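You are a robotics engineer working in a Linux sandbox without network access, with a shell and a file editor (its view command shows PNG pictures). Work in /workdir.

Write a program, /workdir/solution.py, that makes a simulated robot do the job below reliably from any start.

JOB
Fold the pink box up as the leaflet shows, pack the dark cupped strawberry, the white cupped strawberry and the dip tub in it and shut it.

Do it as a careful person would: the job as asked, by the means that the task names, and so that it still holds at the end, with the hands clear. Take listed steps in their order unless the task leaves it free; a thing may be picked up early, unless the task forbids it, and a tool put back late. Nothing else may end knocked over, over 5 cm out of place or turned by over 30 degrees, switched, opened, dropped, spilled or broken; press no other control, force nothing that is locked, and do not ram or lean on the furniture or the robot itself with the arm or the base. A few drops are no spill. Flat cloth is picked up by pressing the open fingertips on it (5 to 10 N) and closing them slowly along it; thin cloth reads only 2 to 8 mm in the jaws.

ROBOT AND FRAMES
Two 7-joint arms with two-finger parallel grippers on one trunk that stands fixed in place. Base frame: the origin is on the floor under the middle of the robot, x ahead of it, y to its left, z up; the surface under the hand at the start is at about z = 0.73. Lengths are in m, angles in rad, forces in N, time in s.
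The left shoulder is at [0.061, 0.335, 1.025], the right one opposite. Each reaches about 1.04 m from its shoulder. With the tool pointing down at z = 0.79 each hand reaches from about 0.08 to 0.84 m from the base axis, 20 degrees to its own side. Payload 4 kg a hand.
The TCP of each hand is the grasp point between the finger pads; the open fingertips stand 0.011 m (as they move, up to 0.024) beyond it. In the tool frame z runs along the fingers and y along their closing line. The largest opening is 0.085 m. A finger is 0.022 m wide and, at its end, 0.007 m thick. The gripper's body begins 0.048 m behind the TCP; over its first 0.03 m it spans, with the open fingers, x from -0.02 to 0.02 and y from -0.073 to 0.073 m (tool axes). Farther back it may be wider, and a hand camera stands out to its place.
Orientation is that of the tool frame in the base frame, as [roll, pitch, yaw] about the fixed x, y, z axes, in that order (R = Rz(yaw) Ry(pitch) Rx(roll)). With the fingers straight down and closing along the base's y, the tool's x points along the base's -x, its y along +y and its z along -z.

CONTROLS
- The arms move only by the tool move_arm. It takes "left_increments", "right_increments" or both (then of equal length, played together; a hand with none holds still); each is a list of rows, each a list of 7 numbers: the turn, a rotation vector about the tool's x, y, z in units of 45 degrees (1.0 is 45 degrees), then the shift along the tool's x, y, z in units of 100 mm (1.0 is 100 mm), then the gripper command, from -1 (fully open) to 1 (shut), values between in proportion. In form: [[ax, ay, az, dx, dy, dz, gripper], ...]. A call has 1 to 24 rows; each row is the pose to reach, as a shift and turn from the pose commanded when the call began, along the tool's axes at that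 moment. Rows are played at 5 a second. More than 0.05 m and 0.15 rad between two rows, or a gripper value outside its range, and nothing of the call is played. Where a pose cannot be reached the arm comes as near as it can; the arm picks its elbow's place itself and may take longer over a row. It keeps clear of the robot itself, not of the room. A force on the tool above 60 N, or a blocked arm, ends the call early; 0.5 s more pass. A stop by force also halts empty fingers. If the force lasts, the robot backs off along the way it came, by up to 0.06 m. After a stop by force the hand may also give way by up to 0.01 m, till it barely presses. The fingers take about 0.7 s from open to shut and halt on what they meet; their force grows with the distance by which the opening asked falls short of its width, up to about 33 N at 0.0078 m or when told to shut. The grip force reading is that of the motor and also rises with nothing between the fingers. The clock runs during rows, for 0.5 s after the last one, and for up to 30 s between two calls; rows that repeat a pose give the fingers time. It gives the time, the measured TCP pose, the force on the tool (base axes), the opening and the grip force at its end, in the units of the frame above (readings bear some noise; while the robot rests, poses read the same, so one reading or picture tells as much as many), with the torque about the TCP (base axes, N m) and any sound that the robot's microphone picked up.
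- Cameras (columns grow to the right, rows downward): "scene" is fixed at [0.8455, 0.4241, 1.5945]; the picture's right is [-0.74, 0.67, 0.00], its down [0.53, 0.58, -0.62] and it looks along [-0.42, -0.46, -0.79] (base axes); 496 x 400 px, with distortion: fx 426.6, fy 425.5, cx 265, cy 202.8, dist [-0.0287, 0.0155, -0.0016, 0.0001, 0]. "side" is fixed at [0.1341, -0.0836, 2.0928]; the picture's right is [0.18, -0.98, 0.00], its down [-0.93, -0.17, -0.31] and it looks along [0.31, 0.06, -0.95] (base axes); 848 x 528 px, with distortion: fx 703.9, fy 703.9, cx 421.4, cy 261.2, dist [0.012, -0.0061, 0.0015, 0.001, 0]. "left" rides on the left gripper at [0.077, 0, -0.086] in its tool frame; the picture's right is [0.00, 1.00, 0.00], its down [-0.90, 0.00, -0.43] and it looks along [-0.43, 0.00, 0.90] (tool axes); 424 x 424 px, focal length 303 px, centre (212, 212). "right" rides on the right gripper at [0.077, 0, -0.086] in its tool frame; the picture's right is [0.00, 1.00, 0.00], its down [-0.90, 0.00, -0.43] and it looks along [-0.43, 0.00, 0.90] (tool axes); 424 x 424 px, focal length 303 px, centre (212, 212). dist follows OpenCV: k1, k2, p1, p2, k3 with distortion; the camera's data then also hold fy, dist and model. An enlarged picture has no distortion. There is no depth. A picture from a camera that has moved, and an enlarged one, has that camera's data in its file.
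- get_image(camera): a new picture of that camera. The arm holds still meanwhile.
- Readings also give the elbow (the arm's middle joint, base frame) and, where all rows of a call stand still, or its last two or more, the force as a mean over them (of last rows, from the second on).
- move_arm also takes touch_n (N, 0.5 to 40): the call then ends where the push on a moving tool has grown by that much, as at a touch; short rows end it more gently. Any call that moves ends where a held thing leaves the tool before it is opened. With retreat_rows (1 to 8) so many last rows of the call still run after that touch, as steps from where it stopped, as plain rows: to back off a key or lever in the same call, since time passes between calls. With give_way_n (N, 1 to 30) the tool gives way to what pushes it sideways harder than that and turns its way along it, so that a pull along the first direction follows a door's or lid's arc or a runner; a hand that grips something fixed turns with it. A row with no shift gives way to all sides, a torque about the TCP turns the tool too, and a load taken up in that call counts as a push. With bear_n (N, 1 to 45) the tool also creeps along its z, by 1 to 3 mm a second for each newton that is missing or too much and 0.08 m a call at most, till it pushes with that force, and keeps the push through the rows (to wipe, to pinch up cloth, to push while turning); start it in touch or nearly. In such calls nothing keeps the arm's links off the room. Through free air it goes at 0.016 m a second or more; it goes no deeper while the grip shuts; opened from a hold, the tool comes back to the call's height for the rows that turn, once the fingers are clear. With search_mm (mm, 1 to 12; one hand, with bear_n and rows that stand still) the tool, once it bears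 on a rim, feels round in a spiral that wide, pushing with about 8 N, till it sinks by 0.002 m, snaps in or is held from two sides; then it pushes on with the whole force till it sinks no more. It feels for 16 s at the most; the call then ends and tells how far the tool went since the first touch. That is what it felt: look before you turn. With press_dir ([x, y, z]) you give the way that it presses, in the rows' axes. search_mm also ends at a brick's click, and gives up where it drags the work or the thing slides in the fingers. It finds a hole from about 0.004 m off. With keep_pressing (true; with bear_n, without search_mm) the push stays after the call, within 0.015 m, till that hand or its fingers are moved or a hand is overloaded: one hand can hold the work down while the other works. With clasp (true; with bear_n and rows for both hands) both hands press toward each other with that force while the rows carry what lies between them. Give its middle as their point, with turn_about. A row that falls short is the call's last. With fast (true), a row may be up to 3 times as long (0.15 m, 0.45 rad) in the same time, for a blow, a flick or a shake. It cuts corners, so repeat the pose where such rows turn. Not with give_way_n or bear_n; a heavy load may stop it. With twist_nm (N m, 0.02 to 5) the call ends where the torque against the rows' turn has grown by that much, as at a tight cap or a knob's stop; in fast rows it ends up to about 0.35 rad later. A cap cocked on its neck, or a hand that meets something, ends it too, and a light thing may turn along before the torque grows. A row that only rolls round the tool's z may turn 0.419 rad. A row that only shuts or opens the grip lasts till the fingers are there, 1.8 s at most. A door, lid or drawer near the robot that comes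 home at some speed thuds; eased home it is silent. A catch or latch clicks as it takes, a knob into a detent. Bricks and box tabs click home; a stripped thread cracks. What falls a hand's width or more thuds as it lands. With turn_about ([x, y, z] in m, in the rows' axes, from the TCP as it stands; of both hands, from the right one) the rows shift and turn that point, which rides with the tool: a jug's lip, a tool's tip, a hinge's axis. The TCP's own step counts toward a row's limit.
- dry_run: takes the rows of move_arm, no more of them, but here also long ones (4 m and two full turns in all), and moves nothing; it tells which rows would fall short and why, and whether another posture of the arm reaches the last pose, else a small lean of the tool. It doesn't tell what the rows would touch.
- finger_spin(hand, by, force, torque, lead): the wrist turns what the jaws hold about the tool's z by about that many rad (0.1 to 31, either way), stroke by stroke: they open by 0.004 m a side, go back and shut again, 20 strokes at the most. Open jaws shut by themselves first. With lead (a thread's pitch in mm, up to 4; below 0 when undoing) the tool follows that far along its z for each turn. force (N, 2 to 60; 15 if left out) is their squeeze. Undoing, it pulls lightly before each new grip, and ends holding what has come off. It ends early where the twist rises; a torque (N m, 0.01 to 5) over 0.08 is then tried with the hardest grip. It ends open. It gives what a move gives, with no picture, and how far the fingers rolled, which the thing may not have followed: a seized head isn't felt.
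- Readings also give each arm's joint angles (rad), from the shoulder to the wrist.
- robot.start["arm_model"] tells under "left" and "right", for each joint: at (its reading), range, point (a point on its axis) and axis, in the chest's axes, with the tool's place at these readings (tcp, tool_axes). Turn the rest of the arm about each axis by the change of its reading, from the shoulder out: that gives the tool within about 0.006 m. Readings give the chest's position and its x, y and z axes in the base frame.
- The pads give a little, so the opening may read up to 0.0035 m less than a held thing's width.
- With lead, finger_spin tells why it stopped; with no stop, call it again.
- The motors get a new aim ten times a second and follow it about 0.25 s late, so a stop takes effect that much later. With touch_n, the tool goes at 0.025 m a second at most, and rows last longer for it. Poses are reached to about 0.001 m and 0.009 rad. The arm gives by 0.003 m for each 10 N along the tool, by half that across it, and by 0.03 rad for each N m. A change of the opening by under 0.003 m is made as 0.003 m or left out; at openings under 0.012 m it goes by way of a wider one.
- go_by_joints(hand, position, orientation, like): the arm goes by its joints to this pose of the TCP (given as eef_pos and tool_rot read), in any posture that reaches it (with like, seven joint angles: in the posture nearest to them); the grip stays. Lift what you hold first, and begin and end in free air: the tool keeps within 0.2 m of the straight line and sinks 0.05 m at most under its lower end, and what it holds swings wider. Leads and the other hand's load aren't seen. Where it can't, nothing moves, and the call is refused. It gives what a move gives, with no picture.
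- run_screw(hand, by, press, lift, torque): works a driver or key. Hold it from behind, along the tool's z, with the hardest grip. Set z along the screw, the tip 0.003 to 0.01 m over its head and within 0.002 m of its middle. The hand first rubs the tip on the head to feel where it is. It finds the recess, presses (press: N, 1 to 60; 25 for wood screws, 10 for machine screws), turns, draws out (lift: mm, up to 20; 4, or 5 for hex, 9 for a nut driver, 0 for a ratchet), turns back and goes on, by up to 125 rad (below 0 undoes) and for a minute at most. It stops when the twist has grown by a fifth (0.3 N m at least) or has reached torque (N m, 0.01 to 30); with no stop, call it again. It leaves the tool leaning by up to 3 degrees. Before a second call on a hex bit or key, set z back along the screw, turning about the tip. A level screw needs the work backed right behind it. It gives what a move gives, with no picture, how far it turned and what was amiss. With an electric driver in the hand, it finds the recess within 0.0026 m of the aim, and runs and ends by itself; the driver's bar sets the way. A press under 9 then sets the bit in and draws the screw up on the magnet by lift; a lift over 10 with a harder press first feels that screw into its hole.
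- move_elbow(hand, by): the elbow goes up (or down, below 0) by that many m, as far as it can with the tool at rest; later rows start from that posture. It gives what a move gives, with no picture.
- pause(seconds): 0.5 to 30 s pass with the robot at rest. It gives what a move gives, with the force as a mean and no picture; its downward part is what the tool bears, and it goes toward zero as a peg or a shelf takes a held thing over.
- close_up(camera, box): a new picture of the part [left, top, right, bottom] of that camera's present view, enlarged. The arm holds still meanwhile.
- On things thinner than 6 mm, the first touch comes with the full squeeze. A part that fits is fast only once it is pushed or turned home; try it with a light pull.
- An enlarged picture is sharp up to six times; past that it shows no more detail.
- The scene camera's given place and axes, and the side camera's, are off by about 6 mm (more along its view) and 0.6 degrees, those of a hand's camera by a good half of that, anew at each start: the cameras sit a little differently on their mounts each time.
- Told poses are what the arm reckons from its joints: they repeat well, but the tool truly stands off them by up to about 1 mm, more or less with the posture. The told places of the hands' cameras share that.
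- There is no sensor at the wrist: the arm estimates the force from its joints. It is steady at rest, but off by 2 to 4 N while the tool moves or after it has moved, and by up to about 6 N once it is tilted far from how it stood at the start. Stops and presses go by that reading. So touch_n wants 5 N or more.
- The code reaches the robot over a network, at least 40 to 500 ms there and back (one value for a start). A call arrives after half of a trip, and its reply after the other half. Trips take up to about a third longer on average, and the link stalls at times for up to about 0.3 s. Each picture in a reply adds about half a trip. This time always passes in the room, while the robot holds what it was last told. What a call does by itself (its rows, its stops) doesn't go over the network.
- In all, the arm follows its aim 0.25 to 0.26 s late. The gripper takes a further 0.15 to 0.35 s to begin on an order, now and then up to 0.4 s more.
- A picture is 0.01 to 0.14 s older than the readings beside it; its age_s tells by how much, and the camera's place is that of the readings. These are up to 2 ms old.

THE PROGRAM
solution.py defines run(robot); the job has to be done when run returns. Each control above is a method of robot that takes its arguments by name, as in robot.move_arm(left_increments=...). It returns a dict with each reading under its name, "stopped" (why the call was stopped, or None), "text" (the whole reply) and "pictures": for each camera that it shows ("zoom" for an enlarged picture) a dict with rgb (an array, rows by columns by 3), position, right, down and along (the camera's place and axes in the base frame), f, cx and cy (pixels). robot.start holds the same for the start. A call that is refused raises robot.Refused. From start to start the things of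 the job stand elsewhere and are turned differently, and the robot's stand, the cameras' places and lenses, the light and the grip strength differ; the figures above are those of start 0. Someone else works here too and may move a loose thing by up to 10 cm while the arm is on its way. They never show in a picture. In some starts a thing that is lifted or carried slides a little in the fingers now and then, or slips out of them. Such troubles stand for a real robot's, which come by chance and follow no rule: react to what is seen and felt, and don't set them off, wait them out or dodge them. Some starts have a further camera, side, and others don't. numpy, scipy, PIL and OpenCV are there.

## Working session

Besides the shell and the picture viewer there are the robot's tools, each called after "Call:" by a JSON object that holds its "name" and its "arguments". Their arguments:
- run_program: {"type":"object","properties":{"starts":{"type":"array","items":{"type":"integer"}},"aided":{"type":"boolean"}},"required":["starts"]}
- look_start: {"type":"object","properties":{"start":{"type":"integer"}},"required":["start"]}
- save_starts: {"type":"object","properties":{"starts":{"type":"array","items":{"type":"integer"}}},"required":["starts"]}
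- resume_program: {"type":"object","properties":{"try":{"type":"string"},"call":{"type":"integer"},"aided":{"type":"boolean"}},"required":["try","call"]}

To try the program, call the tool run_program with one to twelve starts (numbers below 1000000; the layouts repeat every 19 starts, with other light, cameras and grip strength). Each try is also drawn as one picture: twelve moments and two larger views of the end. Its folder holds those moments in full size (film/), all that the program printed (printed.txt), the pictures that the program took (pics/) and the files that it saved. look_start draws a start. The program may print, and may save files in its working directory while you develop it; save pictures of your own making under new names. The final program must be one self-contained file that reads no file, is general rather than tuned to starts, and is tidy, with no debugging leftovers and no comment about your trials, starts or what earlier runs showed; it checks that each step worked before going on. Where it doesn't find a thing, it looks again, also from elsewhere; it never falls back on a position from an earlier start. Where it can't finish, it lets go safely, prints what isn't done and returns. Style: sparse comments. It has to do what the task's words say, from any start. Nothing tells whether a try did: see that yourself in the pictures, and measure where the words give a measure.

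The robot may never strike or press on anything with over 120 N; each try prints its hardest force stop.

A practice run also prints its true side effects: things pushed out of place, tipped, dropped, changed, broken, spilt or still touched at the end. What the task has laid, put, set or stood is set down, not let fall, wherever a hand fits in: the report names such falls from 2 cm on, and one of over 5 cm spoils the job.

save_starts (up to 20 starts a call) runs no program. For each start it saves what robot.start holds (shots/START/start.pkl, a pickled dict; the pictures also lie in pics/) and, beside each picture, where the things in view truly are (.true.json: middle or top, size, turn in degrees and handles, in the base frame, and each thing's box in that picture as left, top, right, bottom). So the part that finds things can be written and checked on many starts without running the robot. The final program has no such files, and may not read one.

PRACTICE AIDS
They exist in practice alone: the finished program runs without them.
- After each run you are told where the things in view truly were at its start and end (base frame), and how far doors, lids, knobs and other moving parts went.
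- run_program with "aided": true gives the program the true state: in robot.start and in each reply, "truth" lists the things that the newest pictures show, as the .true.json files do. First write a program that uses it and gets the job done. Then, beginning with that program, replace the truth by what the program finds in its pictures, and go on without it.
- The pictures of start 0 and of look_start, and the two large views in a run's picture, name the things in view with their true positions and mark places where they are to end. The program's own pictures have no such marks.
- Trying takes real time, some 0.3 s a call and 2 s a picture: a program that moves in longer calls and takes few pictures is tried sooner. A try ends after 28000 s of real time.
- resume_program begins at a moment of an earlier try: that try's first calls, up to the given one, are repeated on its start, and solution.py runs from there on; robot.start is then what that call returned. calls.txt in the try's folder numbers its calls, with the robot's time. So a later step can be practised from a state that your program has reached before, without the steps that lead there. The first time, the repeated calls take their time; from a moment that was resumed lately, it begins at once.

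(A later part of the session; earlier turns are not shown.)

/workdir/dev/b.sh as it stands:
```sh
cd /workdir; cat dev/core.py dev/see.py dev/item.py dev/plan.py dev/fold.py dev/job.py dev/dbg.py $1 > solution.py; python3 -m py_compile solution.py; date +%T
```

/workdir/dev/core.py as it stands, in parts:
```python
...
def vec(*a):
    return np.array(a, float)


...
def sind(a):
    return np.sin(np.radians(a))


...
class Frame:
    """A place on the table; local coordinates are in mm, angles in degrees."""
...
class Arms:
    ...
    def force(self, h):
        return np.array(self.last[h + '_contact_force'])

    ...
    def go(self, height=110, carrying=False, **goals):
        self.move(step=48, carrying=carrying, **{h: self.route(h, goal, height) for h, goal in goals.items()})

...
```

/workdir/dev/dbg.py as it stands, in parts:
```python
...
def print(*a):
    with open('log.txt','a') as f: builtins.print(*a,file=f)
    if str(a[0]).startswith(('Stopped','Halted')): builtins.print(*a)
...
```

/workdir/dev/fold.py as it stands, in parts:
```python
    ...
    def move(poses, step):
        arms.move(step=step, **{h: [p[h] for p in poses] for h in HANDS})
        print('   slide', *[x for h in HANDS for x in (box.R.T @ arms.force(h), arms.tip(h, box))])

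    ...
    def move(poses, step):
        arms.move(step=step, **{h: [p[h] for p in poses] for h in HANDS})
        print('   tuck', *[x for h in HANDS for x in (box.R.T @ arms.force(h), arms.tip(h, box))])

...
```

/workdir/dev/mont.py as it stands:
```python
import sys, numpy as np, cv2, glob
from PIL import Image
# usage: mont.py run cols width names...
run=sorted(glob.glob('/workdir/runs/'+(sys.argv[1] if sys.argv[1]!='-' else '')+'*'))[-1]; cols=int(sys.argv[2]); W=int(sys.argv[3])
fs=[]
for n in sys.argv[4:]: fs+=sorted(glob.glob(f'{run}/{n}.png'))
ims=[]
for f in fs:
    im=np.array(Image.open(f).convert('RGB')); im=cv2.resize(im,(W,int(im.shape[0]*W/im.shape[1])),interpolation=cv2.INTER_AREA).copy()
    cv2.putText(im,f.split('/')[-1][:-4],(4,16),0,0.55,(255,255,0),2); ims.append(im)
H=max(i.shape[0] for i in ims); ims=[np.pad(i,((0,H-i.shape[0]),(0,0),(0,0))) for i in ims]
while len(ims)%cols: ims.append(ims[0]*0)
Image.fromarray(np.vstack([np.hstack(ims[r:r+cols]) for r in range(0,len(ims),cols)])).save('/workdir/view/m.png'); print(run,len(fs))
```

Call:
{"name": "run_program", "arguments": {"starts": [21,24,26,31,32,36,35,28], "aided": true}}

```text
start 21: the program ran to its end; ended at 654 s after 309 calls; force stops 0; side effects: none; picture: runs/059_start21/film.png
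truly, at the start (base frame, m): pink box middle [0.351, 0.08, 0.731], turned 2.0 degrees; dark cupped strawberry middle [0.318, -0.324, 0.752], turned -175.0 degrees; pink box inside top [0.351, 0.082, 0.733], turned 2.0 degrees; white cupped strawberry middle [0.387, -0.318, 0.752], turned -175.0 degrees; dip tub middle [0.457, -0.312, 0.749], turned 95.0 degrees; pink box front wall middle [0.355, -0.021, 0.731], turned to -0.0 degrees (shut 90.0, open 0.0); pink box wall top middle [0.356, -0.049, 0.731], turned to -0.0 degrees (shut 90.0, open 0.0); pink box inner wall middle [0.357, -0.077, 0.731], turned to -0.0 degrees (shut 90.0, open 0.0); pink box right front ear middle [0.471, -0.018, 0.731], turned to -0.0 degrees (shut 90.0, open 0.0); pink box right side middle [0.467, 0.084, 0.731], turned to 0.0 degrees (shut 90.0, open 0.0); order tray middle [0.387, -0.318, 0.735], turned 95.0 degrees; pink box left front ear middle [0.239, -0.027, 0.731], turned to -0.0 degrees (shut 90.0, open 0.0); pink box left side middle [0.235, 0.076, 0.731], turned to 0.0 degrees (shut 90.0, open 0.0); pink box back wall middle [0.348, 0.181, 0.731], turned to -0.0 degrees (shut 90.0, open 0.0); pink box right back ear middle [0.463, 0.185, 0.731], turned to 0.0 degrees (shut 90.0, open 0.0); pink box left back ear middle [0.232, 0.176, 0.731], turned to 0.0 degrees (shut 90.0, open 0.0)
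truly, at the end (base frame, m): pink box middle [0.423, -0.057, 0.731], turned 0.0 degrees; dark cupped strawberry middle [0.373, -0.041, 0.751], turned -91.0 degrees; pink box inside top [0.423, -0.056, 0.733], turned 0.0 degrees; white cupped strawberry middle [0.474, -0.042, 0.751], turned -94.0 degrees; dip tub middle [0.424, -0.068, 0.748], turned 146.0 degrees; order tray middle [0.387, -0.318, 0.735], turned 95.0 degrees; pink box wall top middle [0.423, -0.131, 0.78], turned to 91.0 degrees (shut 90.0, open 0.0); pink box front wall middle [0.423, -0.134, 0.756], turned to 89.4 degrees (shut 90.0, open 0.0); pink box inner wall middle [0.423, -0.127, 0.756], turned to 88.2 degrees (shut 90.0, open 0.0); pink box lid flap middle [0.423, -0.124, 0.758], turned to 89.7 degrees (shut 90.0, open 0.0); pink box left front ear middle [0.361, -0.131, 0.756], turned to 89.6 degrees (shut 90.0, open 0.0); pink box right front ear middle [0.485, -0.131, 0.756], turned to 89.6 degrees (shut 90.0, open 0.0); pink box lid middle [0.423, -0.053, 0.779], turned to 90.6 degrees (shut 90.0, open 0.0); pink box left lid wing middle [0.335, -0.055, 0.76], turned to 88.0 degrees (shut 90.0, open 0.0); pink box right lid wing middle [0.511, -0.056, 0.76], turned to 87.8 degrees (shut 90.0, open 0.0); pink box left side middle [0.332, -0.057, 0.756], turned to 90.7 degrees (shut 90.0, open 0.0)
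truly, parts that move: pink box front wall turns from 90 (shut) to 0 (open) degrees: -0 at the start, -0 to 90.6 on the way, 89.4 at the end; pink box wall top turns from 90 (shut) to 0 (open) degrees: -0 at the start, -0 to 97.2 on the way, 91 at the end; pink box inner wall turns from 90 (shut) to 0 (open) degrees: -0 at the start, -1.6 to 109.1 on the way, 88.2 at the end; pink box right front ear turns from 90 (shut) to 0 (open) degrees: -0 at the start, -52.4 to 157.1 on the way, 89.6 at the end; pink box right side turns from 90 (shut) to 0 (open) degrees: 0 at the start, 0 to 153.2 on the way, 89.4 at the end; pink box left front ear turns from 90 (shut) to 0 (open) degrees: -0 at the start, -71.7 to 159.3 on the way, 89.6 at the end; pink box left side turns from 90 (shut) to 0 (open) degrees: 0 at the start, 0 to 158.8 on the way, 90.7 at the end; pink box back wall turns from 90 (shut) to 0 (open) degrees: -0 at the start, -0.2 to 90.5 on the way, 90.5 at the end

start 24: the program ran to its end; ended at 722 s after 292 calls; force stops 0; side effects: none; picture: runs/059_start24/film.png
truly, at the start (base frame, m): pink box middle [0.458, 0.055, 0.731], turned -12.0 degrees; dark cupped strawberry middle [0.362, -0.172, 0.752], turned 173.0 degrees; pink box inside top [0.458, 0.057, 0.733], turned -12.0 degrees; white cupped strawberry middle [0.431, -0.18, 0.752], turned 173.0 degrees; dip tub middle [0.501, -0.189, 0.749], turned 83.0 degrees; pink box right back ear middle [0.593, 0.129, 0.731], turned to 0.0 degrees (shut 90.0, open 0.0); pink box back wall middle [0.48, 0.154, 0.731], turned to -0.0 degrees (shut 90.0, open 0.0); pink box right side middle [0.571, 0.03, 0.731], turned to 0.0 degrees (shut 90.0, open 0.0); box leaflet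 middle [0.779, 0.095, 0.863], turned -96.0 degrees; pink box right lid wing middle [0.604, 0.228, 0.731], turned to 0.0 degrees (shut 90.0, open 0.0); pink box lid middle [0.5, 0.248, 0.731], turned to 0.0 degrees (shut 90.0, open 0.0); pink box right front ear middle [0.55, -0.07, 0.731], turned to -0.0 degrees (shut 90.0, open 0.0); pink box front wall middle [0.436, -0.044, 0.731], turned to -0.0 degrees (shut 90.0, open 0.0); pink box left back ear middle [0.366, 0.178, 0.731], turned to 0.0 degrees (shut 90.0, open 0.0); pink box left side middle [0.344, 0.08, 0.731], turned to 0.0 degrees (shut 90.0, open 0.0); pink box wall top middle [0.431, -0.071, 0.731], turned to -0.0 degrees (shut 90.0, open 0.0)
truly, at the end (base frame, m): pink box middle [0.47, 0.064, 0.731], turned -10.0 degrees; dark cupped strawberry middle [0.521, 0.07, 0.751], turned -106.0 degrees; pink box inside top [0.47, 0.066, 0.733], turned -10.0 degrees; white cupped strawberry middle [0.423, 0.087, 0.751], turned -103.0 degrees; dip tub middle [0.468, 0.053, 0.748], turned 109.0 degrees; order tray middle [0.431, -0.18, 0.735], turned 83.0 degrees; pink box wall top middle [0.457, -0.008, 0.781], turned to 88.3 degrees (shut 90.0, open 0.0); pink box left back ear middle [0.42, 0.147, 0.756], turned to 90.5 degrees (shut 90.0, open 0.0); pink box front wall middle [0.456, -0.012, 0.756], turned to 89.4 degrees (shut 90.0, open 0.0); pink box back wall middle [0.484, 0.139, 0.756], turned to 90.5 degrees (shut 90.0, open 0.0); pink box right front ear middle [0.518, -0.02, 0.756], turned to 89.6 degrees (shut 90.0, open 0.0); pink box inner wall middle [0.457, -0.005, 0.757], turned to 90.9 degrees (shut 90.0, open 0.0); pink box lid flap middle [0.458, -0.001, 0.758], turned to 89.8 degrees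 (shut 90.0, open 0.0); pink box left front ear middle [0.395, 0.003, 0.756], turned to 89.6 degrees (shut 90.0, open 0.0); pink box right back ear middle [0.546, 0.124, 0.756], turned to 90.0 degrees (shut 90.0, open 0.0); pink box left lid wing middle [0.384, 0.082, 0.76], turned to 87.8 degrees (shut 90.0, open 0.0)
truly, parts that move: pink box right back ear turns from 90 (shut) to 0 (open) degrees: 0 at the start, -45.9 to 156.9 on the way, 90 at the end; pink box back wall turns from 90 (shut) to 0 (open) degrees: -0 at the start, -0.2 to 90.5 on the way, 90.5 at the end; pink box right side turns from 90 (shut) to 0 (open) degrees: 0 at the start, 0 to 151.4 on the way, 89.1 at the end; pink box right lid wing turns from 90 (shut) to 0 (open) degrees: 0 at the start, 0 to 104.6 on the way, 87.7 at the end; pink box lid turns from 90 (shut) to 0 (open) degrees: 0 at the start, -1.1 to 90.5 on the way, 90.5 at the end; pink box right front ear turns from 90 (shut) to 0 (open) degrees: -0 at the start, -45.9 to 155.3 on the way, 89.6 at the end; pink box front wall turns from 90 (shut) to 0 (open) degrees: -0 at the start, -0 to 90.6 on the way, 89.4 at the end; pink box left back ear turns from 90 (shut) to 0 (open) degrees: 0 at the start, -72.2 to 157.9 on the way, 90.5 at the end

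start 26: the program ran to its end; ended at 313 s after 151 calls; force stops 0; side effects: none; picture: runs/059_start26/film.png
truly, at the start (base frame, m): pink box middle [0.443, 0.076, 0.731], turned 23.0 degrees; dark cupped strawberry middle [0.548, -0.329, 0.752], turned -86.0 degrees; pink box inside top [0.442, 0.078, 0.733], turned 23.0 degrees; white cupped strawberry middle [0.544, -0.259, 0.752], turned -86.0 degrees; dip tub middle [0.539, -0.189, 0.749], turned -176.0 degrees; pink box right back ear middle [0.51, 0.214, 0.731], turned to 0.0 degrees (shut 90.0, open 0.0); pink box right side middle [0.55, 0.121, 0.731], turned to -0.0 degrees (shut 90.0, open 0.0); pink box back wall middle [0.403, 0.169, 0.731], turned to -0.0 degrees (shut 90.0, open 0.0); pink box right lid wing middle [0.462, 0.302, 0.731], turned to 0.0 degrees (shut 90.0, open 0.0); pink box right front ear middle [0.59, 0.027, 0.731], turned to -0.0 degrees (shut 90.0, open 0.0); pink box lid middle [0.366, 0.258, 0.731], turned to -0.0 degrees (shut 90.0, open 0.0); pink box front wall middle [0.482, -0.017, 0.731], turned to -0.0 degrees (shut 90.0, open 0.0); box leaflet middle [0.78, 0.114, 0.863], turned -104.0 degrees; order tray middle [0.543, -0.259, 0.735], turned -176.0 degrees; pink box wall top middle [0.493, -0.043, 0.731], turned to -0.0 degrees (shut 90.0, open 0.0); pink box left back ear middle [0.297, 0.123, 0.731], turned to 0.0 degrees (shut 90.0, open 0.0)
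truly, at the end (base frame, m): pink box middle [0.468, 0.058, 0.731], turned 0.0 degrees; dark cupped strawberry middle [0.548, -0.329, 0.752], turned -86.0 degrees; pink box inside top [0.468, 0.06, 0.733], turned 0.0 degrees; white cupped strawberry middle [0.544, -0.259, 0.752], turned -86.0 degrees; dip tub middle [0.539, -0.189, 0.749], turned -176.0 degrees; pink box lid flap middle [0.469, 0.347, 0.732], turned to 0.2 degrees (shut 90.0, open 0.0); order tray middle [0.543, -0.259, 0.735], turned -176.0 degrees; pink box left lid wing middle [0.363, 0.259, 0.732], turned to 0.2 degrees (shut 90.0, open 0.0); pink box lid middle [0.469, 0.256, 0.732], turned to -0.0 degrees (shut 90.0, open 0.0); pink box inner wall middle [0.467, -0.098, 0.732], turned to -0.0 degrees (shut 90.0, open 0.0); pink box wall top middle [0.467, -0.071, 0.732], turned to -0.0 degrees (shut 90.0, open 0.0); pink box right lid wing middle [0.574, 0.258, 0.732], turned to 0.2 degrees (shut 90.0, open 0.0); pink box left front ear middle [0.402, -0.014, 0.759], turned to 91.3 degrees (shut 90.0, open 0.0); pink box front wall middle [0.467, -0.043, 0.732], turned to 0.1 degrees (shut 90.0, open 0.0); pink box left back ear middle [0.401, 0.132, 0.759], turned to 89.2 degrees (shut 90.0, open 0.0); pink box back wall middle [0.468, 0.16, 0.732], turned to 0.0 degrees (shut 90.0, open 0.0)
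truly, parts that move: pink box right back ear turns from 90 (shut) to 0 (open) degrees: 0 at the start, -31.3 to 156.5 on the way, 88.7 at the end; pink box right side turns from 90 (shut) to 0 (open) degrees: -0 at the start, -0 to 147.7 on the way, 85.9 at the end; pink box back wall turns from 90 (shut) to 0 (open) degrees: -0 at the start, -0 to 0.6 on the way, 0 at the end; pink box right lid wing turns from 90 (shut) to 0 (open) degrees: 0 at the start, 0 to 0.2 on the way, 0.2 at the end; pink box right front ear turns from 90 (shut) to 0 (open) degrees: -0 at the start, -31.4 to 155.5 on the way, 88.6 at the end; pink box lid turns from 90 (shut) to 0 (open) degrees: -0 at the start, -0.6 to -0 on the way, -0 at the end; pink box front wall turns from 90 (shut) to 0 (open) degrees: -0 at the start, -0 to 0.1 on the way, 0.1 at the end; pink box wall top turns from 90 (shut) to 0 (open) degrees: -0 at the start, -0 to -0 on the way, -0 at the end
Stopped: the right side does not stand upright. Not done: turn the ears in, lock the front wall, crease wings and flap, raise the lid, pack the box, shut the box.

start 31: the program ran to its end; ended at 272 s after 128 calls; force stops 0; side effects: none; picture: runs/059_start31/film.png
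truly, at the start (base frame, m): pink box middle [0.54, 0.007, 0.731], turned 12.0 degrees; dark cupped strawberry middle [0.673, -0.204, 0.752], turned 103.0 degrees; pink box inside top [0.54, 0.009, 0.733], turned 12.0 degrees; white cupped strawberry middle [0.688, -0.272, 0.752], turned 103.0 degrees; dip tub middle [0.704, -0.34, 0.749], turned 13.0 degrees; pink box back wall middle [0.52, 0.106, 0.731], turned to -0.0 degrees (shut 90.0, open 0.0); pink box right back ear middle [0.634, 0.129, 0.731], turned to 0.0 degrees (shut 90.0, open 0.0); pink box right side middle [0.654, 0.03, 0.731], turned to 0.0 degrees (shut 90.0, open 0.0); pink box lid middle [0.501, 0.2, 0.731], turned to 0.0 degrees (shut 90.0, open 0.0); pink box left back ear middle [0.407, 0.083, 0.731], turned to 0.0 degrees (shut 90.0, open 0.0); pink box left side middle [0.427, -0.016, 0.731], turned to -0.0 degrees (shut 90.0, open 0.0); pink box right lid wing middle [0.604, 0.225, 0.731], turned to 0.0 degrees (shut 90.0, open 0.0); pink box front wall middle [0.561, -0.092, 0.731], turned to -0.0 degrees (shut 90.0, open 0.0); pink box left lid wing middle [0.397, 0.182, 0.731], turned to 0.0 degrees (shut 90.0, open 0.0); pink box wall top middle [0.566, -0.119, 0.731], turned to -0.0 degrees (shut 90.0, open 0.0); pink box right front ear middle [0.675, -0.07, 0.731], turned to -0.0 degrees (shut 90.0, open 0.0)
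truly, at the end (base frame, m): pink box middle [0.531, 0.079, 0.731], turned 1.0 degrees; dark cupped strawberry middle [0.673, -0.204, 0.752], turned 103.0 degrees; pink box inside top [0.531, 0.081, 0.733], turned 1.0 degrees; white cupped strawberry middle [0.688, -0.272, 0.752], turned 103.0 degrees; dip tub middle [0.704, -0.34, 0.749], turned 13.0 degrees; pink box lid flap middle [0.525, 0.368, 0.732], turned to 0.1 degrees (shut 90.0, open 0.0); pink box left lid wing middle [0.421, 0.277, 0.732], turned to 0.1 degrees (shut 90.0, open 0.0); pink box lid middle [0.527, 0.276, 0.732], turned to -0.1 degrees (shut 90.0, open 0.0); pink box inner wall middle [0.535, -0.077, 0.732], turned to -0.0 degrees (shut 90.0, open 0.0); pink box left back ear middle [0.464, 0.151, 0.758], turned to 89.4 degrees (shut 90.0, open 0.0); pink box right lid wing middle [0.632, 0.282, 0.732], turned to 0.5 degrees (shut 90.0, open 0.0); order tray middle [0.689, -0.272, 0.735], turned 13.0 degrees; pink box back wall middle [0.529, 0.181, 0.732], turned to 0.0 degrees (shut 90.0, open 0.0); pink box wall top middle [0.534, -0.05, 0.732], turned to -0.0 degrees (shut 90.0, open 0.0); pink box left front ear middle [0.469, 0.004, 0.758], turned to 89.6 degrees (shut 90.0, open 0.0); pink box front wall middle [0.534, -0.022, 0.732], turned to 0.0 degrees (shut 90.0, open 0.0)
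truly, parts that move: pink box back wall turns from 90 (shut) to 0 (open) degrees: -0 at the start, -0 to 0.5 on the way, 0 at the end; pink box right back ear turns from 90 (shut) to 0 (open) degrees: 0 at the start, -28 to 157.1 on the way, 89.3 at the end; pink box right side turns from 90 (shut) to 0 (open) degrees: 0 at the start, 0 to 146.9 on the way, 85.6 at the end; pink box lid turns from 90 (shut) to 0 (open) degrees: 0 at the start, -0.6 to 0 on the way, -0.1 at the end; pink box left back ear turns from 90 (shut) to 0 (open) degrees: 0 at the start, -72.2 to 157.4 on the way, 89.4 at the end; pink box left side turns from 90 (shut) to 0 (open) degrees: -0 at the start, -0 to 158.9 on the way, 85.5 at the end; pink box right lid wing turns from 90 (shut) to 0 (open) degrees: 0 at the start, 0 to 0.6 on the way, 0.5 at the end; pink box front wall turns from 90 (shut) to 0 (open) degrees: -0 at the start, -0 to 0.1 on the way, 0 at the end
Stopped: the right side does not stand upright. Not done: turn the ears in, lock the front wall, crease wings and flap, raise the lid, pack the box, shut the box.

start 32: the program ran to its end; ended at 289 s after 137 calls; force stops 0; side effects: none; picture: runs/059_start32/film.png
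truly, at the start (base frame, m): pink box middle [0.445, -0.084, 0.731], turned -12.0 degrees; dark cupped strawberry middle [0.453, -0.358, 0.752], turned -9.0 degrees; pink box inside top [0.445, -0.082, 0.733], turned -12.0 degrees; white cupped strawberry middle [0.384, -0.347, 0.752], turned -9.0 degrees; dip tub middle [0.315, -0.336, 0.749], turned -99.0 degrees; pink box left back ear middle [0.353, 0.039, 0.731], turned to 0.0 degrees (shut 90.0, open 0.0); pink box left side middle [0.332, -0.059, 0.731], turned to 0.0 degrees (shut 90.0, open 0.0); pink box back wall middle [0.467, 0.015, 0.731], turned to -0.0 degrees (shut 90.0, open 0.0); pink box left lid wing middle [0.385, 0.135, 0.731], turned to 0.0 degrees (shut 90.0, open 0.0); pink box lid middle [0.487, 0.109, 0.731], turned to 0.0 degrees (shut 90.0, open 0.0); pink box left front ear middle [0.31, -0.159, 0.731], turned to -0.0 degrees (shut 90.0, open 0.0); pink box front wall middle [0.423, -0.183, 0.731], turned to -0.0 degrees (shut 90.0, open 0.0); pink box right back ear middle [0.58, -0.01, 0.731], turned to 0.0 degrees (shut 90.0, open 0.0); pink box wall top middle [0.417, -0.21, 0.731], turned to -0.0 degrees (shut 90.0, open 0.0); pink box right side middle [0.558, -0.109, 0.731], turned to 0.0 degrees (shut 90.0, open 0.0); pink box inner wall middle [0.411, -0.237, 0.731], turned to 0.0 degrees (shut 90.0, open 0.0)
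truly, at the end (base frame, m): pink box middle [0.425, -0.071, 0.731], turned -11.0 degrees; dark cupped strawberry middle [0.453, -0.358, 0.752], turned -9.0 degrees; pink box inside top [0.425, -0.069, 0.733], turned -11.0 degrees; white cupped strawberry middle [0.384, -0.347, 0.752], turned -9.0 degrees; dip tub middle [0.315, -0.336, 0.749], turned -99.0 degrees; order tray middle [0.384, -0.347, 0.735], turned -99.0 degrees; pink box inner wall middle [0.395, -0.225, 0.732], turned to -0.0 degrees (shut 90.0, open 0.0); pink box right front ear middle [0.474, -0.156, 0.758], turned to 88.7 degrees (shut 90.0, open 0.0); pink box wall top middle [0.4, -0.198, 0.732], turned to -0.0 degrees (shut 90.0, open 0.0); pink box front wall middle [0.405, -0.17, 0.732], turned to 0.1 degrees (shut 90.0, open 0.0); pink box left front ear middle [0.348, -0.13, 0.759], turned to 90.7 degrees (shut 90.0, open 0.0); pink box right side middle [0.516, -0.089, 0.756], turned to 85.8 degrees (shut 90.0, open 0.0); pink box lid flap middle [0.48, 0.212, 0.732], turned to 0.1 degrees (shut 90.0, open 0.0); pink box left side middle [0.333, -0.053, 0.756], turned to 84.9 degrees (shut 90.0, open 0.0); pink box right back ear middle [0.504, -0.011, 0.758], turned to 88.9 degrees (shut 90.0, open 0.0); pink box left lid wing middle [0.36, 0.146, 0.732], turned to 0.2 degrees (shut 90.0, open 0.0)
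truly, parts that move: pink box left back ear turns from 90 (shut) to 0 (open) degrees: 0 at the start, -71.7 to 157.4 on the way, 89.7 at the end; pink box left side turns from 90 (shut) to 0 (open) degrees: 0 at the start, 0 to 158.8 on the way, 84.9 at the end; pink box back wall turns from 90 (shut) to 0 (open) degrees: -0 at the start, -0 to 0.6 on the way, 0 at the end; pink box left lid wing turns from 90 (shut) to 0 (open) degrees: 0 at the start, 0 to 0.2 on the way, 0.2 at the end; pink box lid turns from 90 (shut) to 0 (open) degrees: 0 at the start, -0.6 to 0 on the way, -0 at the end; pink box left front ear turns from 90 (shut) to 0 (open) degrees: -0 at the start, -71.8 to 159.6 on the way, 90.7 at the end; pink box front wall turns from 90 (shut) to 0 (open) degrees: -0 at the start, -0 to 0.2 on the way, 0.1 at the end; pink box right back ear turns from 90 (shut) to 0 (open) degrees: 0 at the start, -31 to 155.3 on the way, 88.9 at the end
Stopped: the right side does not stand upright. Not done: turn the ears in, lock the front wall, crease wings and flap, raise the lid, pack the box, shut the box.

start 36: the program ran to its end; ended at 422 s after 203 calls; force stops 0; side effects: none; picture: runs/059_start36/film.png
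truly, at the start (base frame, m): pink box middle [0.393, 0.123, 0.731], turned 22.0 degrees; dark cupped strawberry middle [0.404, -0.176, 0.752], turned 176.0 degrees; pink box inside top [0.392, 0.124, 0.733], turned 22.0 degrees; white cupped strawberry middle [0.473, -0.18, 0.752], turned 176.0 degrees; dip tub middle [0.543, -0.184, 0.749], turned 86.0 degrees; order tray middle [0.474, -0.18, 0.735], turned 86.0 degrees; pink box right side middle [0.501, 0.166, 0.731], turned to -0.0 degrees (shut 90.0, open 0.0); pink box front wall middle [0.43, 0.029, 0.731], turned to -0.0 degrees (shut 90.0, open 0.0); pink box right front ear middle [0.539, 0.071, 0.731], turned to -0.0 degrees (shut 90.0, open 0.0); pink box back wall middle [0.355, 0.217, 0.731], turned to -0.0 degrees (shut 90.0, open 0.0); pink box right back ear middle [0.463, 0.259, 0.731], turned to 0.0 degrees (shut 90.0, open 0.0); pink box wall top middle [0.441, 0.003, 0.731], turned to -0.0 degrees (shut 90.0, open 0.0); pink box inner wall middle [0.451, -0.023, 0.731], turned to -0.0 degrees (shut 90.0, open 0.0); pink box left side middle [0.285, 0.08, 0.731], turned to -0.0 degrees (shut 90.0, open 0.0); pink box left front ear middle [0.323, -0.015, 0.731], turned to -0.0 degrees (shut 90.0, open 0.0); pink box left back ear middle [0.248, 0.173, 0.731], turned to 0.0 degrees (shut 90.0, open 0.0)
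truly, at the end (base frame, m): pink box middle [0.481, 0.119, 0.732], turned 1.0 degrees; dark cupped strawberry middle [0.404, -0.176, 0.752], turned 176.0 degrees; pink box inside top [0.481, 0.12, 0.733], turned 1.0 degrees; white cupped strawberry middle [0.473, -0.18, 0.752], turned 176.0 degrees; dip tub middle [0.543, -0.184, 0.749], turned 86.0 degrees; pink box lid flap middle [0.474, 0.407, 0.732], turned to 0.3 degrees (shut 90.0, open 0.0); order tray middle [0.474, -0.18, 0.735], turned 86.0 degrees; pink box left lid wing middle [0.371, 0.316, 0.732], turned to 0.3 degrees (shut 90.0, open 0.0); pink box lid middle [0.476, 0.316, 0.731], turned to 0.0 degrees (shut 90.0, open 0.0); pink box right lid wing middle [0.582, 0.322, 0.732], turned to 0.4 degrees (shut 90.0, open 0.0); pink box left back ear middle [0.416, 0.19, 0.755], turned to 90.6 degrees (shut 90.0, open 0.0); pink box back wall middle [0.479, 0.22, 0.732], turned to -0.0 degrees (shut 90.0, open 0.0); pink box right back ear middle [0.544, 0.194, 0.756], turned to 89.3 degrees (shut 90.0, open 0.0); pink box left side middle [0.391, 0.116, 0.756], turned to 91.4 degrees (shut 90.0, open 0.0); pink box wall top middle [0.483, 0.045, 0.781], turned to 89.9 degrees (shut 90.0, open 0.0); pink box left front ear middle [0.422, 0.044, 0.755], turned to 89.6 degrees (shut 90.0, open 0.0)
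truly, parts that move: pink box right side turns from 90 (shut) to 0 (open) degrees: -0 at the start, -0 to 151.6 on the way, 89.2 at the end; pink box front wall turns from 90 (shut) to 0 (open) degrees: -0 at the start, -0 to 90.6 on the way, 89.4 at the end; pink box right front ear turns from 90 (shut) to 0 (open) degrees: -0 at the start, -46.7 to 159.1 on the way, 89.6 at the end; pink box back wall turns from 90 (shut) to 0 (open) degrees: -0 at the start, -0.2 to 0.4 on the way, -0 at the end; pink box right back ear turns from 90 (shut) to 0 (open) degrees: 0 at the start, -46.7 to 155.7 on the way, 89.3 at the end; pink box wall top turns from 90 (shut) to 0 (open) degrees: -0 at the start, -0 to 97.6 on the way, 89.9 at the end; pink box inner wall turns from 90 (shut) to 0 (open) degrees: -0 at the start, -1.5 to 109 on the way, 89.2 at the end; pink box left side turns from 90 (shut) to 0 (open) degrees: -0 at the start, -0 to 158.6 on the way, 91.4 at the end
Halted: stopped in row 6 (right hand): the arm was blocked; the commanded pose is now the measured one
Halted: stopped in row 6 (right hand): the arm was blocked; the commanded pose is now the measured one
Halted: stopped in row 3 (right hand): the arm was blocked; the commanded pose is now the measured one
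Halted: stopped in row 3 (right hand): the arm was blocked; the commanded pose is now the measured one
Stopped: the box cannot be held down. Not done: crease wings and flap, raise the lid, pack the box, shut the box.

start 35: the program ran to its end; ended at 286 s after 121 calls; force stops 0; side effects: none; picture: runs/059_start35/film.png
truly, at the start (base frame, m): pink box middle [0.509, 0.064, 0.731], turned -12.0 degrees; dark cupped strawberry middle [0.442, -0.238, 0.752], turned 108.0 degrees; pink box inside top [0.509, 0.066, 0.733], turned -12.0 degrees; white cupped strawberry middle [0.464, -0.304, 0.752], turned 108.0 degrees; dip tub middle [0.487, -0.371, 0.749], turned 18.0 degrees; pink box left side middle [0.395, 0.088, 0.731], turned to 0.0 degrees (shut 90.0, open 0.0); pink box left back ear middle [0.417, 0.187, 0.731], turned to 0.0 degrees (shut 90.0, open 0.0); pink box back wall middle [0.53, 0.163, 0.731], turned to -0.0 degrees (shut 90.0, open 0.0); pink box front wall middle [0.488, -0.035, 0.731], turned to -0.0 degrees (shut 90.0, open 0.0); pink box left front ear middle [0.374, -0.012, 0.731], turned to -0.0 degrees (shut 90.0, open 0.0); order tray middle [0.465, -0.304, 0.735], turned 18.0 degrees; pink box wall top middle [0.482, -0.062, 0.731], turned to -0.0 degrees (shut 90.0, open 0.0); pink box inner wall middle [0.476, -0.089, 0.731], turned to -0.0 degrees (shut 90.0, open 0.0); pink box right side middle [0.622, 0.039, 0.731], turned to 0.0 degrees (shut 90.0, open 0.0); pink box right back ear middle [0.644, 0.138, 0.731], turned to 0.0 degrees (shut 90.0, open 0.0); pink box lid middle [0.551, 0.257, 0.731], turned to 0.0 degrees (shut 90.0, open 0.0)
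truly, at the end (base frame, m): pink box middle [0.505, 0.062, 0.731], turned -15.0 degrees; dark cupped strawberry middle [0.442, -0.238, 0.752], turned 108.0 degrees; pink box inside top [0.506, 0.064, 0.733], turned -15.0 degrees; white cupped strawberry middle [0.464, -0.304, 0.752], turned 108.0 degrees; dip tub middle [0.487, -0.371, 0.749], turned 18.0 degrees; order tray middle [0.465, -0.304, 0.735], turned 18.0 degrees; pink box left lid wing middle [0.455, 0.283, 0.732], turned to 0.0 degrees (shut 90.0, open 0.0); pink box lid flap middle [0.58, 0.341, 0.731], turned to 0.0 degrees (shut 90.0, open 0.0); pink box inner wall middle [0.465, -0.089, 0.732], turned to -0.0 degrees (shut 90.0, open 0.0); pink box lid middle [0.556, 0.253, 0.732], turned to -0.0 degrees (shut 90.0, open 0.0); pink box wall top middle [0.472, -0.063, 0.732], turned to -0.0 degrees (shut 90.0, open 0.0); pink box left back ear middle [0.461, 0.15, 0.758], turned to 90.4 degrees (shut 90.0, open 0.0); pink box front wall middle [0.479, -0.036, 0.732], turned to 0.1 degrees (shut 90.0, open 0.0); pink box right front ear middle [0.548, -0.025, 0.758], turned to 89.7 degrees (shut 90.0, open 0.0); pink box left front ear middle [0.425, 0.008, 0.758], turned to 90.8 degrees (shut 90.0, open 0.0); pink box back wall middle [0.531, 0.16, 0.732], turned to 0.0 degrees (shut 90.0, open 0.0)
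truly, parts that move: pink box left side turns from 90 (shut) to 0 (open) degrees: 0 at the start, 0 to 159.5 on the way, 85.7 at the end; pink box left back ear turns from 90 (shut) to 0 (open) degrees: 0 at the start, -73.9 to 158 on the way, 90.4 at the end; pink box back wall turns from 90 (shut) to 0 (open) degrees: -0 at the start, -0 to 0.4 on the way, 0 at the end; pink box front wall turns from 90 (shut) to 0 (open) degrees: -0 at the start, -0 to 0.2 on the way, 0.1 at the end; pink box left front ear turns from 90 (shut) to 0 (open) degrees: -0 at the start, -74 to 158.2 on the way, 90.8 at the end; pink box wall top turns from 90 (shut) to 0 (open) degrees: -0 at the start, -0 to -0 on the way, -0 at the end; pink box inner wall turns from 90 (shut) to 0 (open) degrees: -0 at the start, -0 to -0 on the way, -0 at the end; pink box right side turns from 90 (shut) to 0 (open) degrees: 0 at the start, 0 to 148.3 on the way, 86.5 at the end
Stopped: the right side does not stand upright. Not done: turn the ears in, lock the front wall, crease wings and flap, raise the lid, pack the box, shut the box.

start 28: the program ran to its end; ended at 625 s after 301 calls; force stops 0; side effects: none; picture: runs/059_start28/film.png
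truly, at the start (base frame, m): pink box middle [0.466, 0.034, 0.731], turned 22.0 degrees; dark cupped strawberry middle [0.637, -0.237, 0.752], turned 1.0 degrees; pink box inside top [0.465, 0.036, 0.733], turned 22.0 degrees; white cupped strawberry middle [0.567, -0.238, 0.752], turned 1.0 degrees; dip tub middle [0.497, -0.24, 0.749], turned -89.0 degrees; pink box right back ear middle [0.537, 0.17, 0.731], turned to 0.0 degrees (shut 90.0, open 0.0); pink box right side middle [0.574, 0.077, 0.731], turned to 0.0 degrees (shut 90.0, open 0.0); pink box back wall middle [0.429, 0.128, 0.731], turned to -0.0 degrees (shut 90.0, open 0.0); pink box right lid wing middle [0.491, 0.259, 0.731], turned to 0.0 degrees (shut 90.0, open 0.0); pink box lid middle [0.394, 0.217, 0.731], turned to -0.0 degrees (shut 90.0, open 0.0); box leaflet middle [0.778, 0.089, 0.863], turned -88.0 degrees; order tray middle [0.567, -0.239, 0.735], turned -89.0 degrees; pink box right front ear middle [0.612, -0.019, 0.731], turned to -0.0 degrees (shut 90.0, open 0.0); pink box front wall middle [0.503, -0.06, 0.731], turned to -0.0 degrees (shut 90.0, open 0.0); pink box left back ear middle [0.321, 0.085, 0.731], turned to 0.0 degrees (shut 90.0, open 0.0); pink box lid flap middle [0.36, 0.303, 0.731], turned to 0.0 degrees (shut 90.0, open 0.0)
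truly, at the end (base frame, m): pink box middle [0.493, 0.012, 0.731], turned 10.0 degrees; dark cupped strawberry middle [0.54, 0.036, 0.751], turned 99.0 degrees; pink box inside top [0.493, 0.014, 0.733], turned 10.0 degrees; white cupped strawberry middle [0.442, 0.018, 0.751], turned 98.0 degrees; dip tub middle [0.496, 0.002, 0.748], turned -37.0 degrees; order tray middle [0.567, -0.239, 0.735], turned -89.0 degrees; pink box wall top middle [0.506, -0.061, 0.781], turned to 87.4 degrees (shut 90.0, open 0.0); pink box left front ear middle [0.445, -0.071, 0.756], turned to 89.6 degrees (shut 90.0, open 0.0); pink box front wall middle [0.507, -0.064, 0.756], turned to 89.4 degrees (shut 90.0, open 0.0); pink box inner wall middle [0.505, -0.057, 0.757], turned to 91.8 degrees (shut 90.0, open 0.0); pink box lid flap middle [0.505, -0.054, 0.758], turned to 89.9 degrees (shut 90.0, open 0.0); pink box right front ear middle [0.568, -0.05, 0.756], turned to 89.6 degrees (shut 90.0, open 0.0); pink box left lid wing middle [0.407, -0.002, 0.761], turned to 87.9 degrees (shut 90.0, open 0.0); pink box left side middle [0.403, -0.004, 0.756], turned to 90.1 degrees (shut 90.0, open 0.0); pink box lid middle [0.493, 0.016, 0.779], turned to 90.4 degrees (shut 90.0, open 0.0); pink box back wall middle [0.48, 0.087, 0.756], turned to 90.5 degrees (shut 90.0, open 0.0)
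truly, parts that move: pink box right back ear turns from 90 (shut) to 0 (open) degrees: 0 at the start, -51.8 to 156.9 on the way, 90.1 at the end; pink box right side turns from 90 (shut) to 0 (open) degrees: 0 at the start, 0 to 153.1 on the way, 89.1 at the end; pink box back wall turns from 90 (shut) to 0 (open) degrees: -0 at the start, -0.2 to 90.5 on the way, 90.5 at the end; pink box right lid wing turns from 90 (shut) to 0 (open) degrees: 0 at the start, 0 to 99.7 on the way, 87.7 at the end; pink box lid turns from 90 (shut) to 0 (open) degrees: -0 at the start, -1 to 90.4 on the way, 90.4 at the end; pink box right front ear turns from 90 (shut) to 0 (open) degrees: -0 at the start, -51.8 to 156.7 on the way, 89.6 at the end; pink box front wall turns from 90 (shut) to 0 (open) degrees: -0 at the start, -0 to 90.5 on the way, 89.4 at the end; pink box left back ear turns from 90 (shut) to 0 (open) degrees: 0 at the start, -71.1 to 159.6 on the way, 90.6 at the end
```

```bash
cd /workdir; for s in 26 31 36; do echo == $s; sed -E 's/  +/ /g; s/\[ /[/g' runs/059_start$s/log.txt | grep -E "bent|edge|lifted|=|>>|place" | cut -c1-120 | head -32; done
```

```text
== 26
 place 34341 62 [28. -12.] 0
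 place 7005 18 [4. -4.] 0
 place 2858 9 [-4. -4.] 0
 place 1568 6 [-4. -4.] 0
 place 925 4 [-4. -4.] 0
 edge 48.8 [-5.3 -1.6 3.4] [-102.8 34.7 3.1]
 lifted [-9.2 1.4 3.3] [-85. 36.3 36.9]
 bent [-2.3 0.3 10.6] [-31.5 33.9 16.8]
132 v14 look 0.81 err [1.1 1.6 -0. ] ls=92/92 lfe=-38/-39 lbe=-39/-39
 edge 47.8 [4.6 -1.4 1.4] [101.8 34.9 3.2]
 lifted [-0.3 0.4 -0.4] [78.5 34.6 35.6]
 bent [7.2 1.9 13. ] [38.3 33.6 20.3]
172 v17 look 0.85 err [0.7 1.4 0.1] rs=85/85 rfe=-14/-13 rbe=-13/-13
204 v20 look 0.85 err [0.3 1.5 -0.1] rs=79/79 rbe=91/89
221 v21 look 0.85 err [0.2 1.3 -0.1] ls=85/85 lbe=91/89
255 v24 look 0.73 err [0.3 0.6 0. ] ls=83/83 lfe=91/91
272 v25 look 0.83 err [0.2 1.1 -0. ] rs=79/80 rfe=90/89
281 v26 look 0.83 err [0.1 0.2 0. ] rs=86/86
289 v27 look 0.82 err [-0.1 1. -0. ] rs=85/86
296 v28 look 0.82 err [0.1 0.7 -0. ] rs=86/86
305 v29 look 0.82 err [0.2 0.7 -0. ] rs=86/86
== 31
 place 862 389 [-12. 92.] 0
 place 395 289 [-4. 44.] -5
 edge 48.8 [-3.7 -1.2 2.1] [-102.8 35.3 1.7]
 lifted [-9.8 2.2 1.5] [-85.4 36.9 36.3]
 bent [-2.7 1.2 10.9] [-31.6 33.9 17.2]
89 v10 look 0.86 err [1.1 0.1 -0.1] ls=91/92 lfe=-37/-38 lbe=-39/-38
 edge 47.8 [6.9 0.4 0.1] [101.8 35.3 3.2]
 lifted [8.1 0.6 0.9] [82.8 37.2 37.7]
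 bent [5.3 0.9 12.6] [37.7 34.6 21.4]
131 v13 look 0.83 err [1.4 0.5 0.1] rs=85/85 rfe=-12/-12 rbe=-12/-12
162 v16 look 0.83 err [1.2 0.6 0. ] rs=79/79 rbe=91/89
180 v17 look 0.83 err [1.2 0.4 -0. ] ls=84/85 lbe=91/90
214 v20 look 0.83 err [1. 0.2 -0.1] ls=85/86 lfe=90/90
231 v21 look 0.83 err [1.4 -0. -0.1] rs=79/79 rfe=90/90
240 v22 look 0.81 err [1.3 -0.2 0.1] rs=86/86
248 v23 look 0.82 err [1.4 0.2 -0. ] rs=86/86
255 v24 look 0.82 err [1.4 0.3 0.1] rs=86/86
264 v25 look 0.82 err [1.3 0.2 0. ] rs=86/86
== 36
 place 90868 108 [60. -4.] -5
 place 21338 26 [36. -4.] 0
 place 1684 3 [4. -4.] 0
 place 584 2 [4. -4.] 0
 place 37 1 [-4. -4.] 0
 edge 47.0 [-2.9 -1.1 3.2] [-101. 34.9 3.6]
 lifted [-9.2 2.2 0.5] [-84.1 36.5 35.2]
 bent [-4.6 2.5 9.7] [-32. 34.7 16.4]
129 v13 look 0.79 err [-0. 0.2 0.1] ls=92/92 lfe=-37/-38 lbe=-39/-38
 edge 48.8 [3.2 -0.1 0.3] [102.8 35.3 3.6]
 lifted [-0.5 -0.2 -1.6] [79.6 35.2 36.7]
 bent [3.2 0.6 10. ] [38.1 35.2 19.7]
169 v16 look 0.81 err [-0.2 0.9 0.1] rs=87/87 rfe=-26/-20 rbe=-20/-20
173 v17 look 0.83 err [-0.2 0.6 -0. ] rfe=-26/-20
183 v18 look 0.81 err [0. 0.1 0.1] rfe=-26/-20
201 v19 look 0.78 err [-0.2 -0.1 0.1] rs=81/81 rfe=-26/-20 rbe=91/90
218 v20 look 0.79 err [-0.2 0.3 0.1] ls=85/84 lbe=91/91 rfe=-26/-20
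224 v21 look 0.89 err [1.3 -0.2 -0.1] rfe=-26/-20
235 v22 look 0.79 err [1.2 -0.3 -0.2] rfe=-26/-20
252 v23 look 0.78 err [1.7 0.2 -0.1] ls=85/85 lfe=90/90 rfe=-26/-20
270 v24 look 0.83 err [1.6 -0.1 -0.1] rs=80/80 rfe=90/90
278 v25 look 0.81 err [1.4 -0.2 -0. ] rs=88/88
285 v26 look 0.81 err [1.3 -0.3 -0.3] ls=92/92
 edge 101.4 [-1.4 -4. 3.4] [1.4 -136.9 2.8]
322 v27 look 0.70 err [1.3 -0.1 -0. ] front=44/30 rim=0/24
 >> 350.1 heard: click, click
355 v28 look 0.86 err [0.8 -0. -0.2] front=90/89
 >> 370.6 stopped in row 6 (right hand): the arm was blocked; the commanded pose is now the measured one
 >> 383.5 stopped in row 6 (right hand): the arm was blocked; the commanded pose is now the measured one
 >> 397.7 stopped in row 3 (right hand): the arm was blocked; the commanded pose is now the measured one
 >> 411.8 stopped in row 3 (right hand): the arm was blocked; the commanded pose is now the measured one
```

```bash
cd /workdir; tail -32 runs/059_start36/calls.txt | tr '\n' ';'; sed -E 's/  +/ /g; s/\[ /[/g' runs/059_start36/log.txt | tail -18 | cut -c1-150; ls runs/059_start36/film runs/059_start36/pics | tr '\n' ' '; python3 dev/mont.py 059_start36 2 700 'film/*1[01]*'
```

```text
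172 373.8 s move_arm;173 375.0 s move_arm;174 375.0 s get_image;175 376.8 s move_arm;176 379.5 s move_arm;177 381.2 s move_arm;178 383.5 s move_arm;179 384.2 s move_arm;180 385.4 s move_arm;181 386.7 s move_arm;182 387.9 s move_arm;183 387.9 s get_image;184 389.8 s move_arm;185 392.5 s move_arm;186 394.3 s move_arm;187 396.0 s move_arm;188 397.7 s move_arm;189 398.4 s move_arm;190 399.6 s move_arm;191 400.9 s move_arm;192 402.1 s move_arm;193 402.1 s get_image;194 403.9 s move_arm;195 406.6 s move_arm;196 408.4 s move_arm;197 410.1 s move_arm;198 411.8 s move_arm;199 412.5 s move_arm;200 413.7 s move_arm;201 415.1 s move_arm;202 417.0 s move_arm;203 421.6 s move_arm; pinch [3. 1. -1.9] [0.7 -73.4 3.6] 9.1
 pinch [1.7 1. -2. ] [0.4 -73.4 4.1] 19.6
 >> 350.1 heard: click, click
 rim [-5.3 -4.3 21.6] [1.2 -70.1 51.5]
355 v28 look 0.86 err [0.8 -0. -0.2] front=90/89
360 v29 look 0.87 err [-0.6 1.2 -0.1] 
 >> 370.6 stopped in row 6 (right hand): the arm was blocked; the commanded pose is now the measured one
Halted: stopped in row 6 (right hand): the arm was blocked; the commanded pose is now the measured one
375 v30 look 0.83 err [-0.3 1.2 0.1] 
 >> 383.5 stopped in row 6 (right hand): the arm was blocked; the commanded pose is now the measured one
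Halted: stopped in row 6 (right hand): the arm was blocked; the commanded pose is now the measured one
388 v31 look 0.77 err [-0.2 1. 0.1] 
 >> 397.7 stopped in row 3 (right hand): the arm was blocked; the commanded pose is now the measured one
Halted: stopped in row 3 (right hand): the arm was blocked; the commanded pose is now the measured one
402 v32 look 0.81 err [-0.2 0.8 -0. ] 
 >> 411.8 stopped in row 3 (right hand): the arm was blocked; the commanded pose is now the measured one
Halted: stopped in row 3 (right hand): the arm was blocked; the commanded pose is now the measured one
Stopped: the box cannot be held down. Not done: crease wings and flap, raise the lid, pack the box, shut the box.
runs/059_start36/film: 00_0s.png 01_30s.png 02_54s.png 03_79s.png 04_97s.png 05_126s.png 06_152s.png 07_196s.png 08_237s.png 09_298s.png 10_352s.png 11_422s.png  runs/059_start36/pics: 000_left.json 000_left.png 000_right.json 000_right.png 000_scene.json 000_scene.png 000_side.json 000_side.png 006_left.json 006_left.png 008_left.json 008_left.png 012_left.json 012_left.png 016_right.json 016_right.png 018_right.json 018_right.png 021_right.json 021_right.png 030_left.json 030_left.png 037_left.json 037_left.png 045_left.json 045_left.png 053_left.json 053_left.png 056_left.json 056_left.png 064_left.json 064_left.png 078_left.json 078_left.png 081_left.json 081_left.png 090_left.json 090_left.png 102_left.json 102_left.png 105_left.json 105_left.png 113_left.json 113_left.png 122_left.json 122_left.png 130_left.json 130_left.png 134_right.json 134_right.png 141_right.json 141_right.png 150_right.json 150_right.png 158_right.json 158_right.png 162_right.json 162_right.png 167_right.json 167_right.png 181_right.json 181_right.png 197_right.json 197_right.png 200_left.json 200_left.png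 210_left.json 210_left.png 219_left.json 219_left.png 230_left.json 230_left.png /workdir/runs/059_start36 2
```

View /workdir/view/m.png

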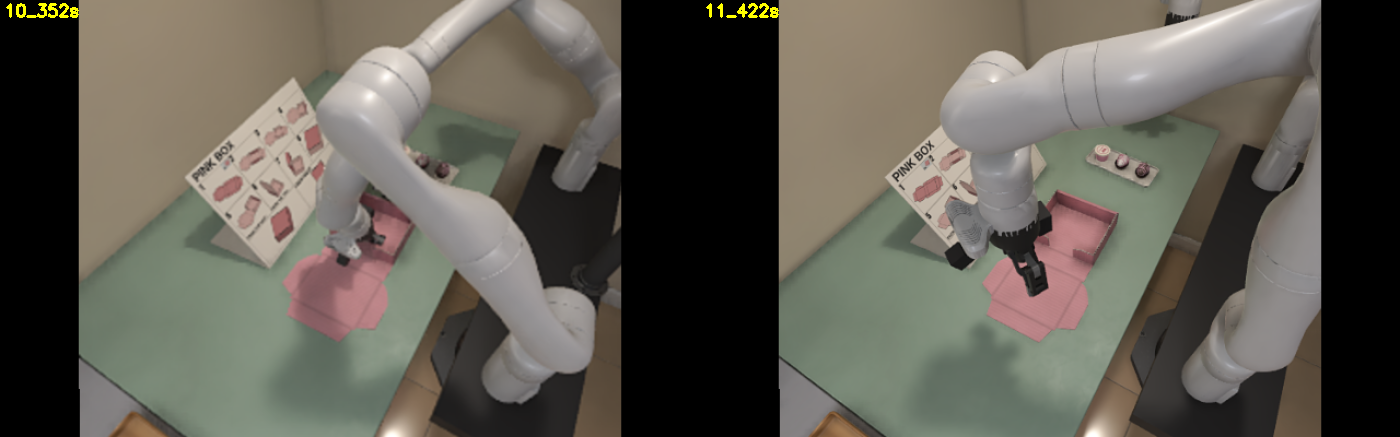

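```bash
cd /workdir; cat > dev/x.py <<'E'
def run(robot):
    arms=Arms(robot); box=Frame(0.481,0.119,1); h='right'
    for at,lean in (((15,160),(0,-22)),((15,160),(-10,-30)),((15,160),(0,-10))):
        tip = vec(*at, 3 + 9 * sind(np.hypot(*lean)))
        pose=lambda shift: box.pose(tip + shift, 270, lean)
        arms.go(**{h: pose((0, 0, 20))})
        print(lean, np.round(arms.last['right_joint angles'],2))
        try:
            for d in (0,-15,-20,-24,-28,-31,-34,-38):
                arms.move(step=6, **{h: [pose((0.1*d,0.1*d,d))] * 3}); print(d,arms.force(h),arms.tip(h,box),(arms.pose(h)[0]-arms.aim[h][0])*1000, np.degrees(Rotation.from_matrix(arms.pose(h)[1]@arms.aim[h][1].T).as_rotvec()))
                if arms.force(h)[2]>48: break
        except Halt as e: print(e)
        arms.move(step=8, **{h: [pose((0,0,20))] * 2})
E
sh dev/b.sh dev/x.py
```

```text
04:01:17
```

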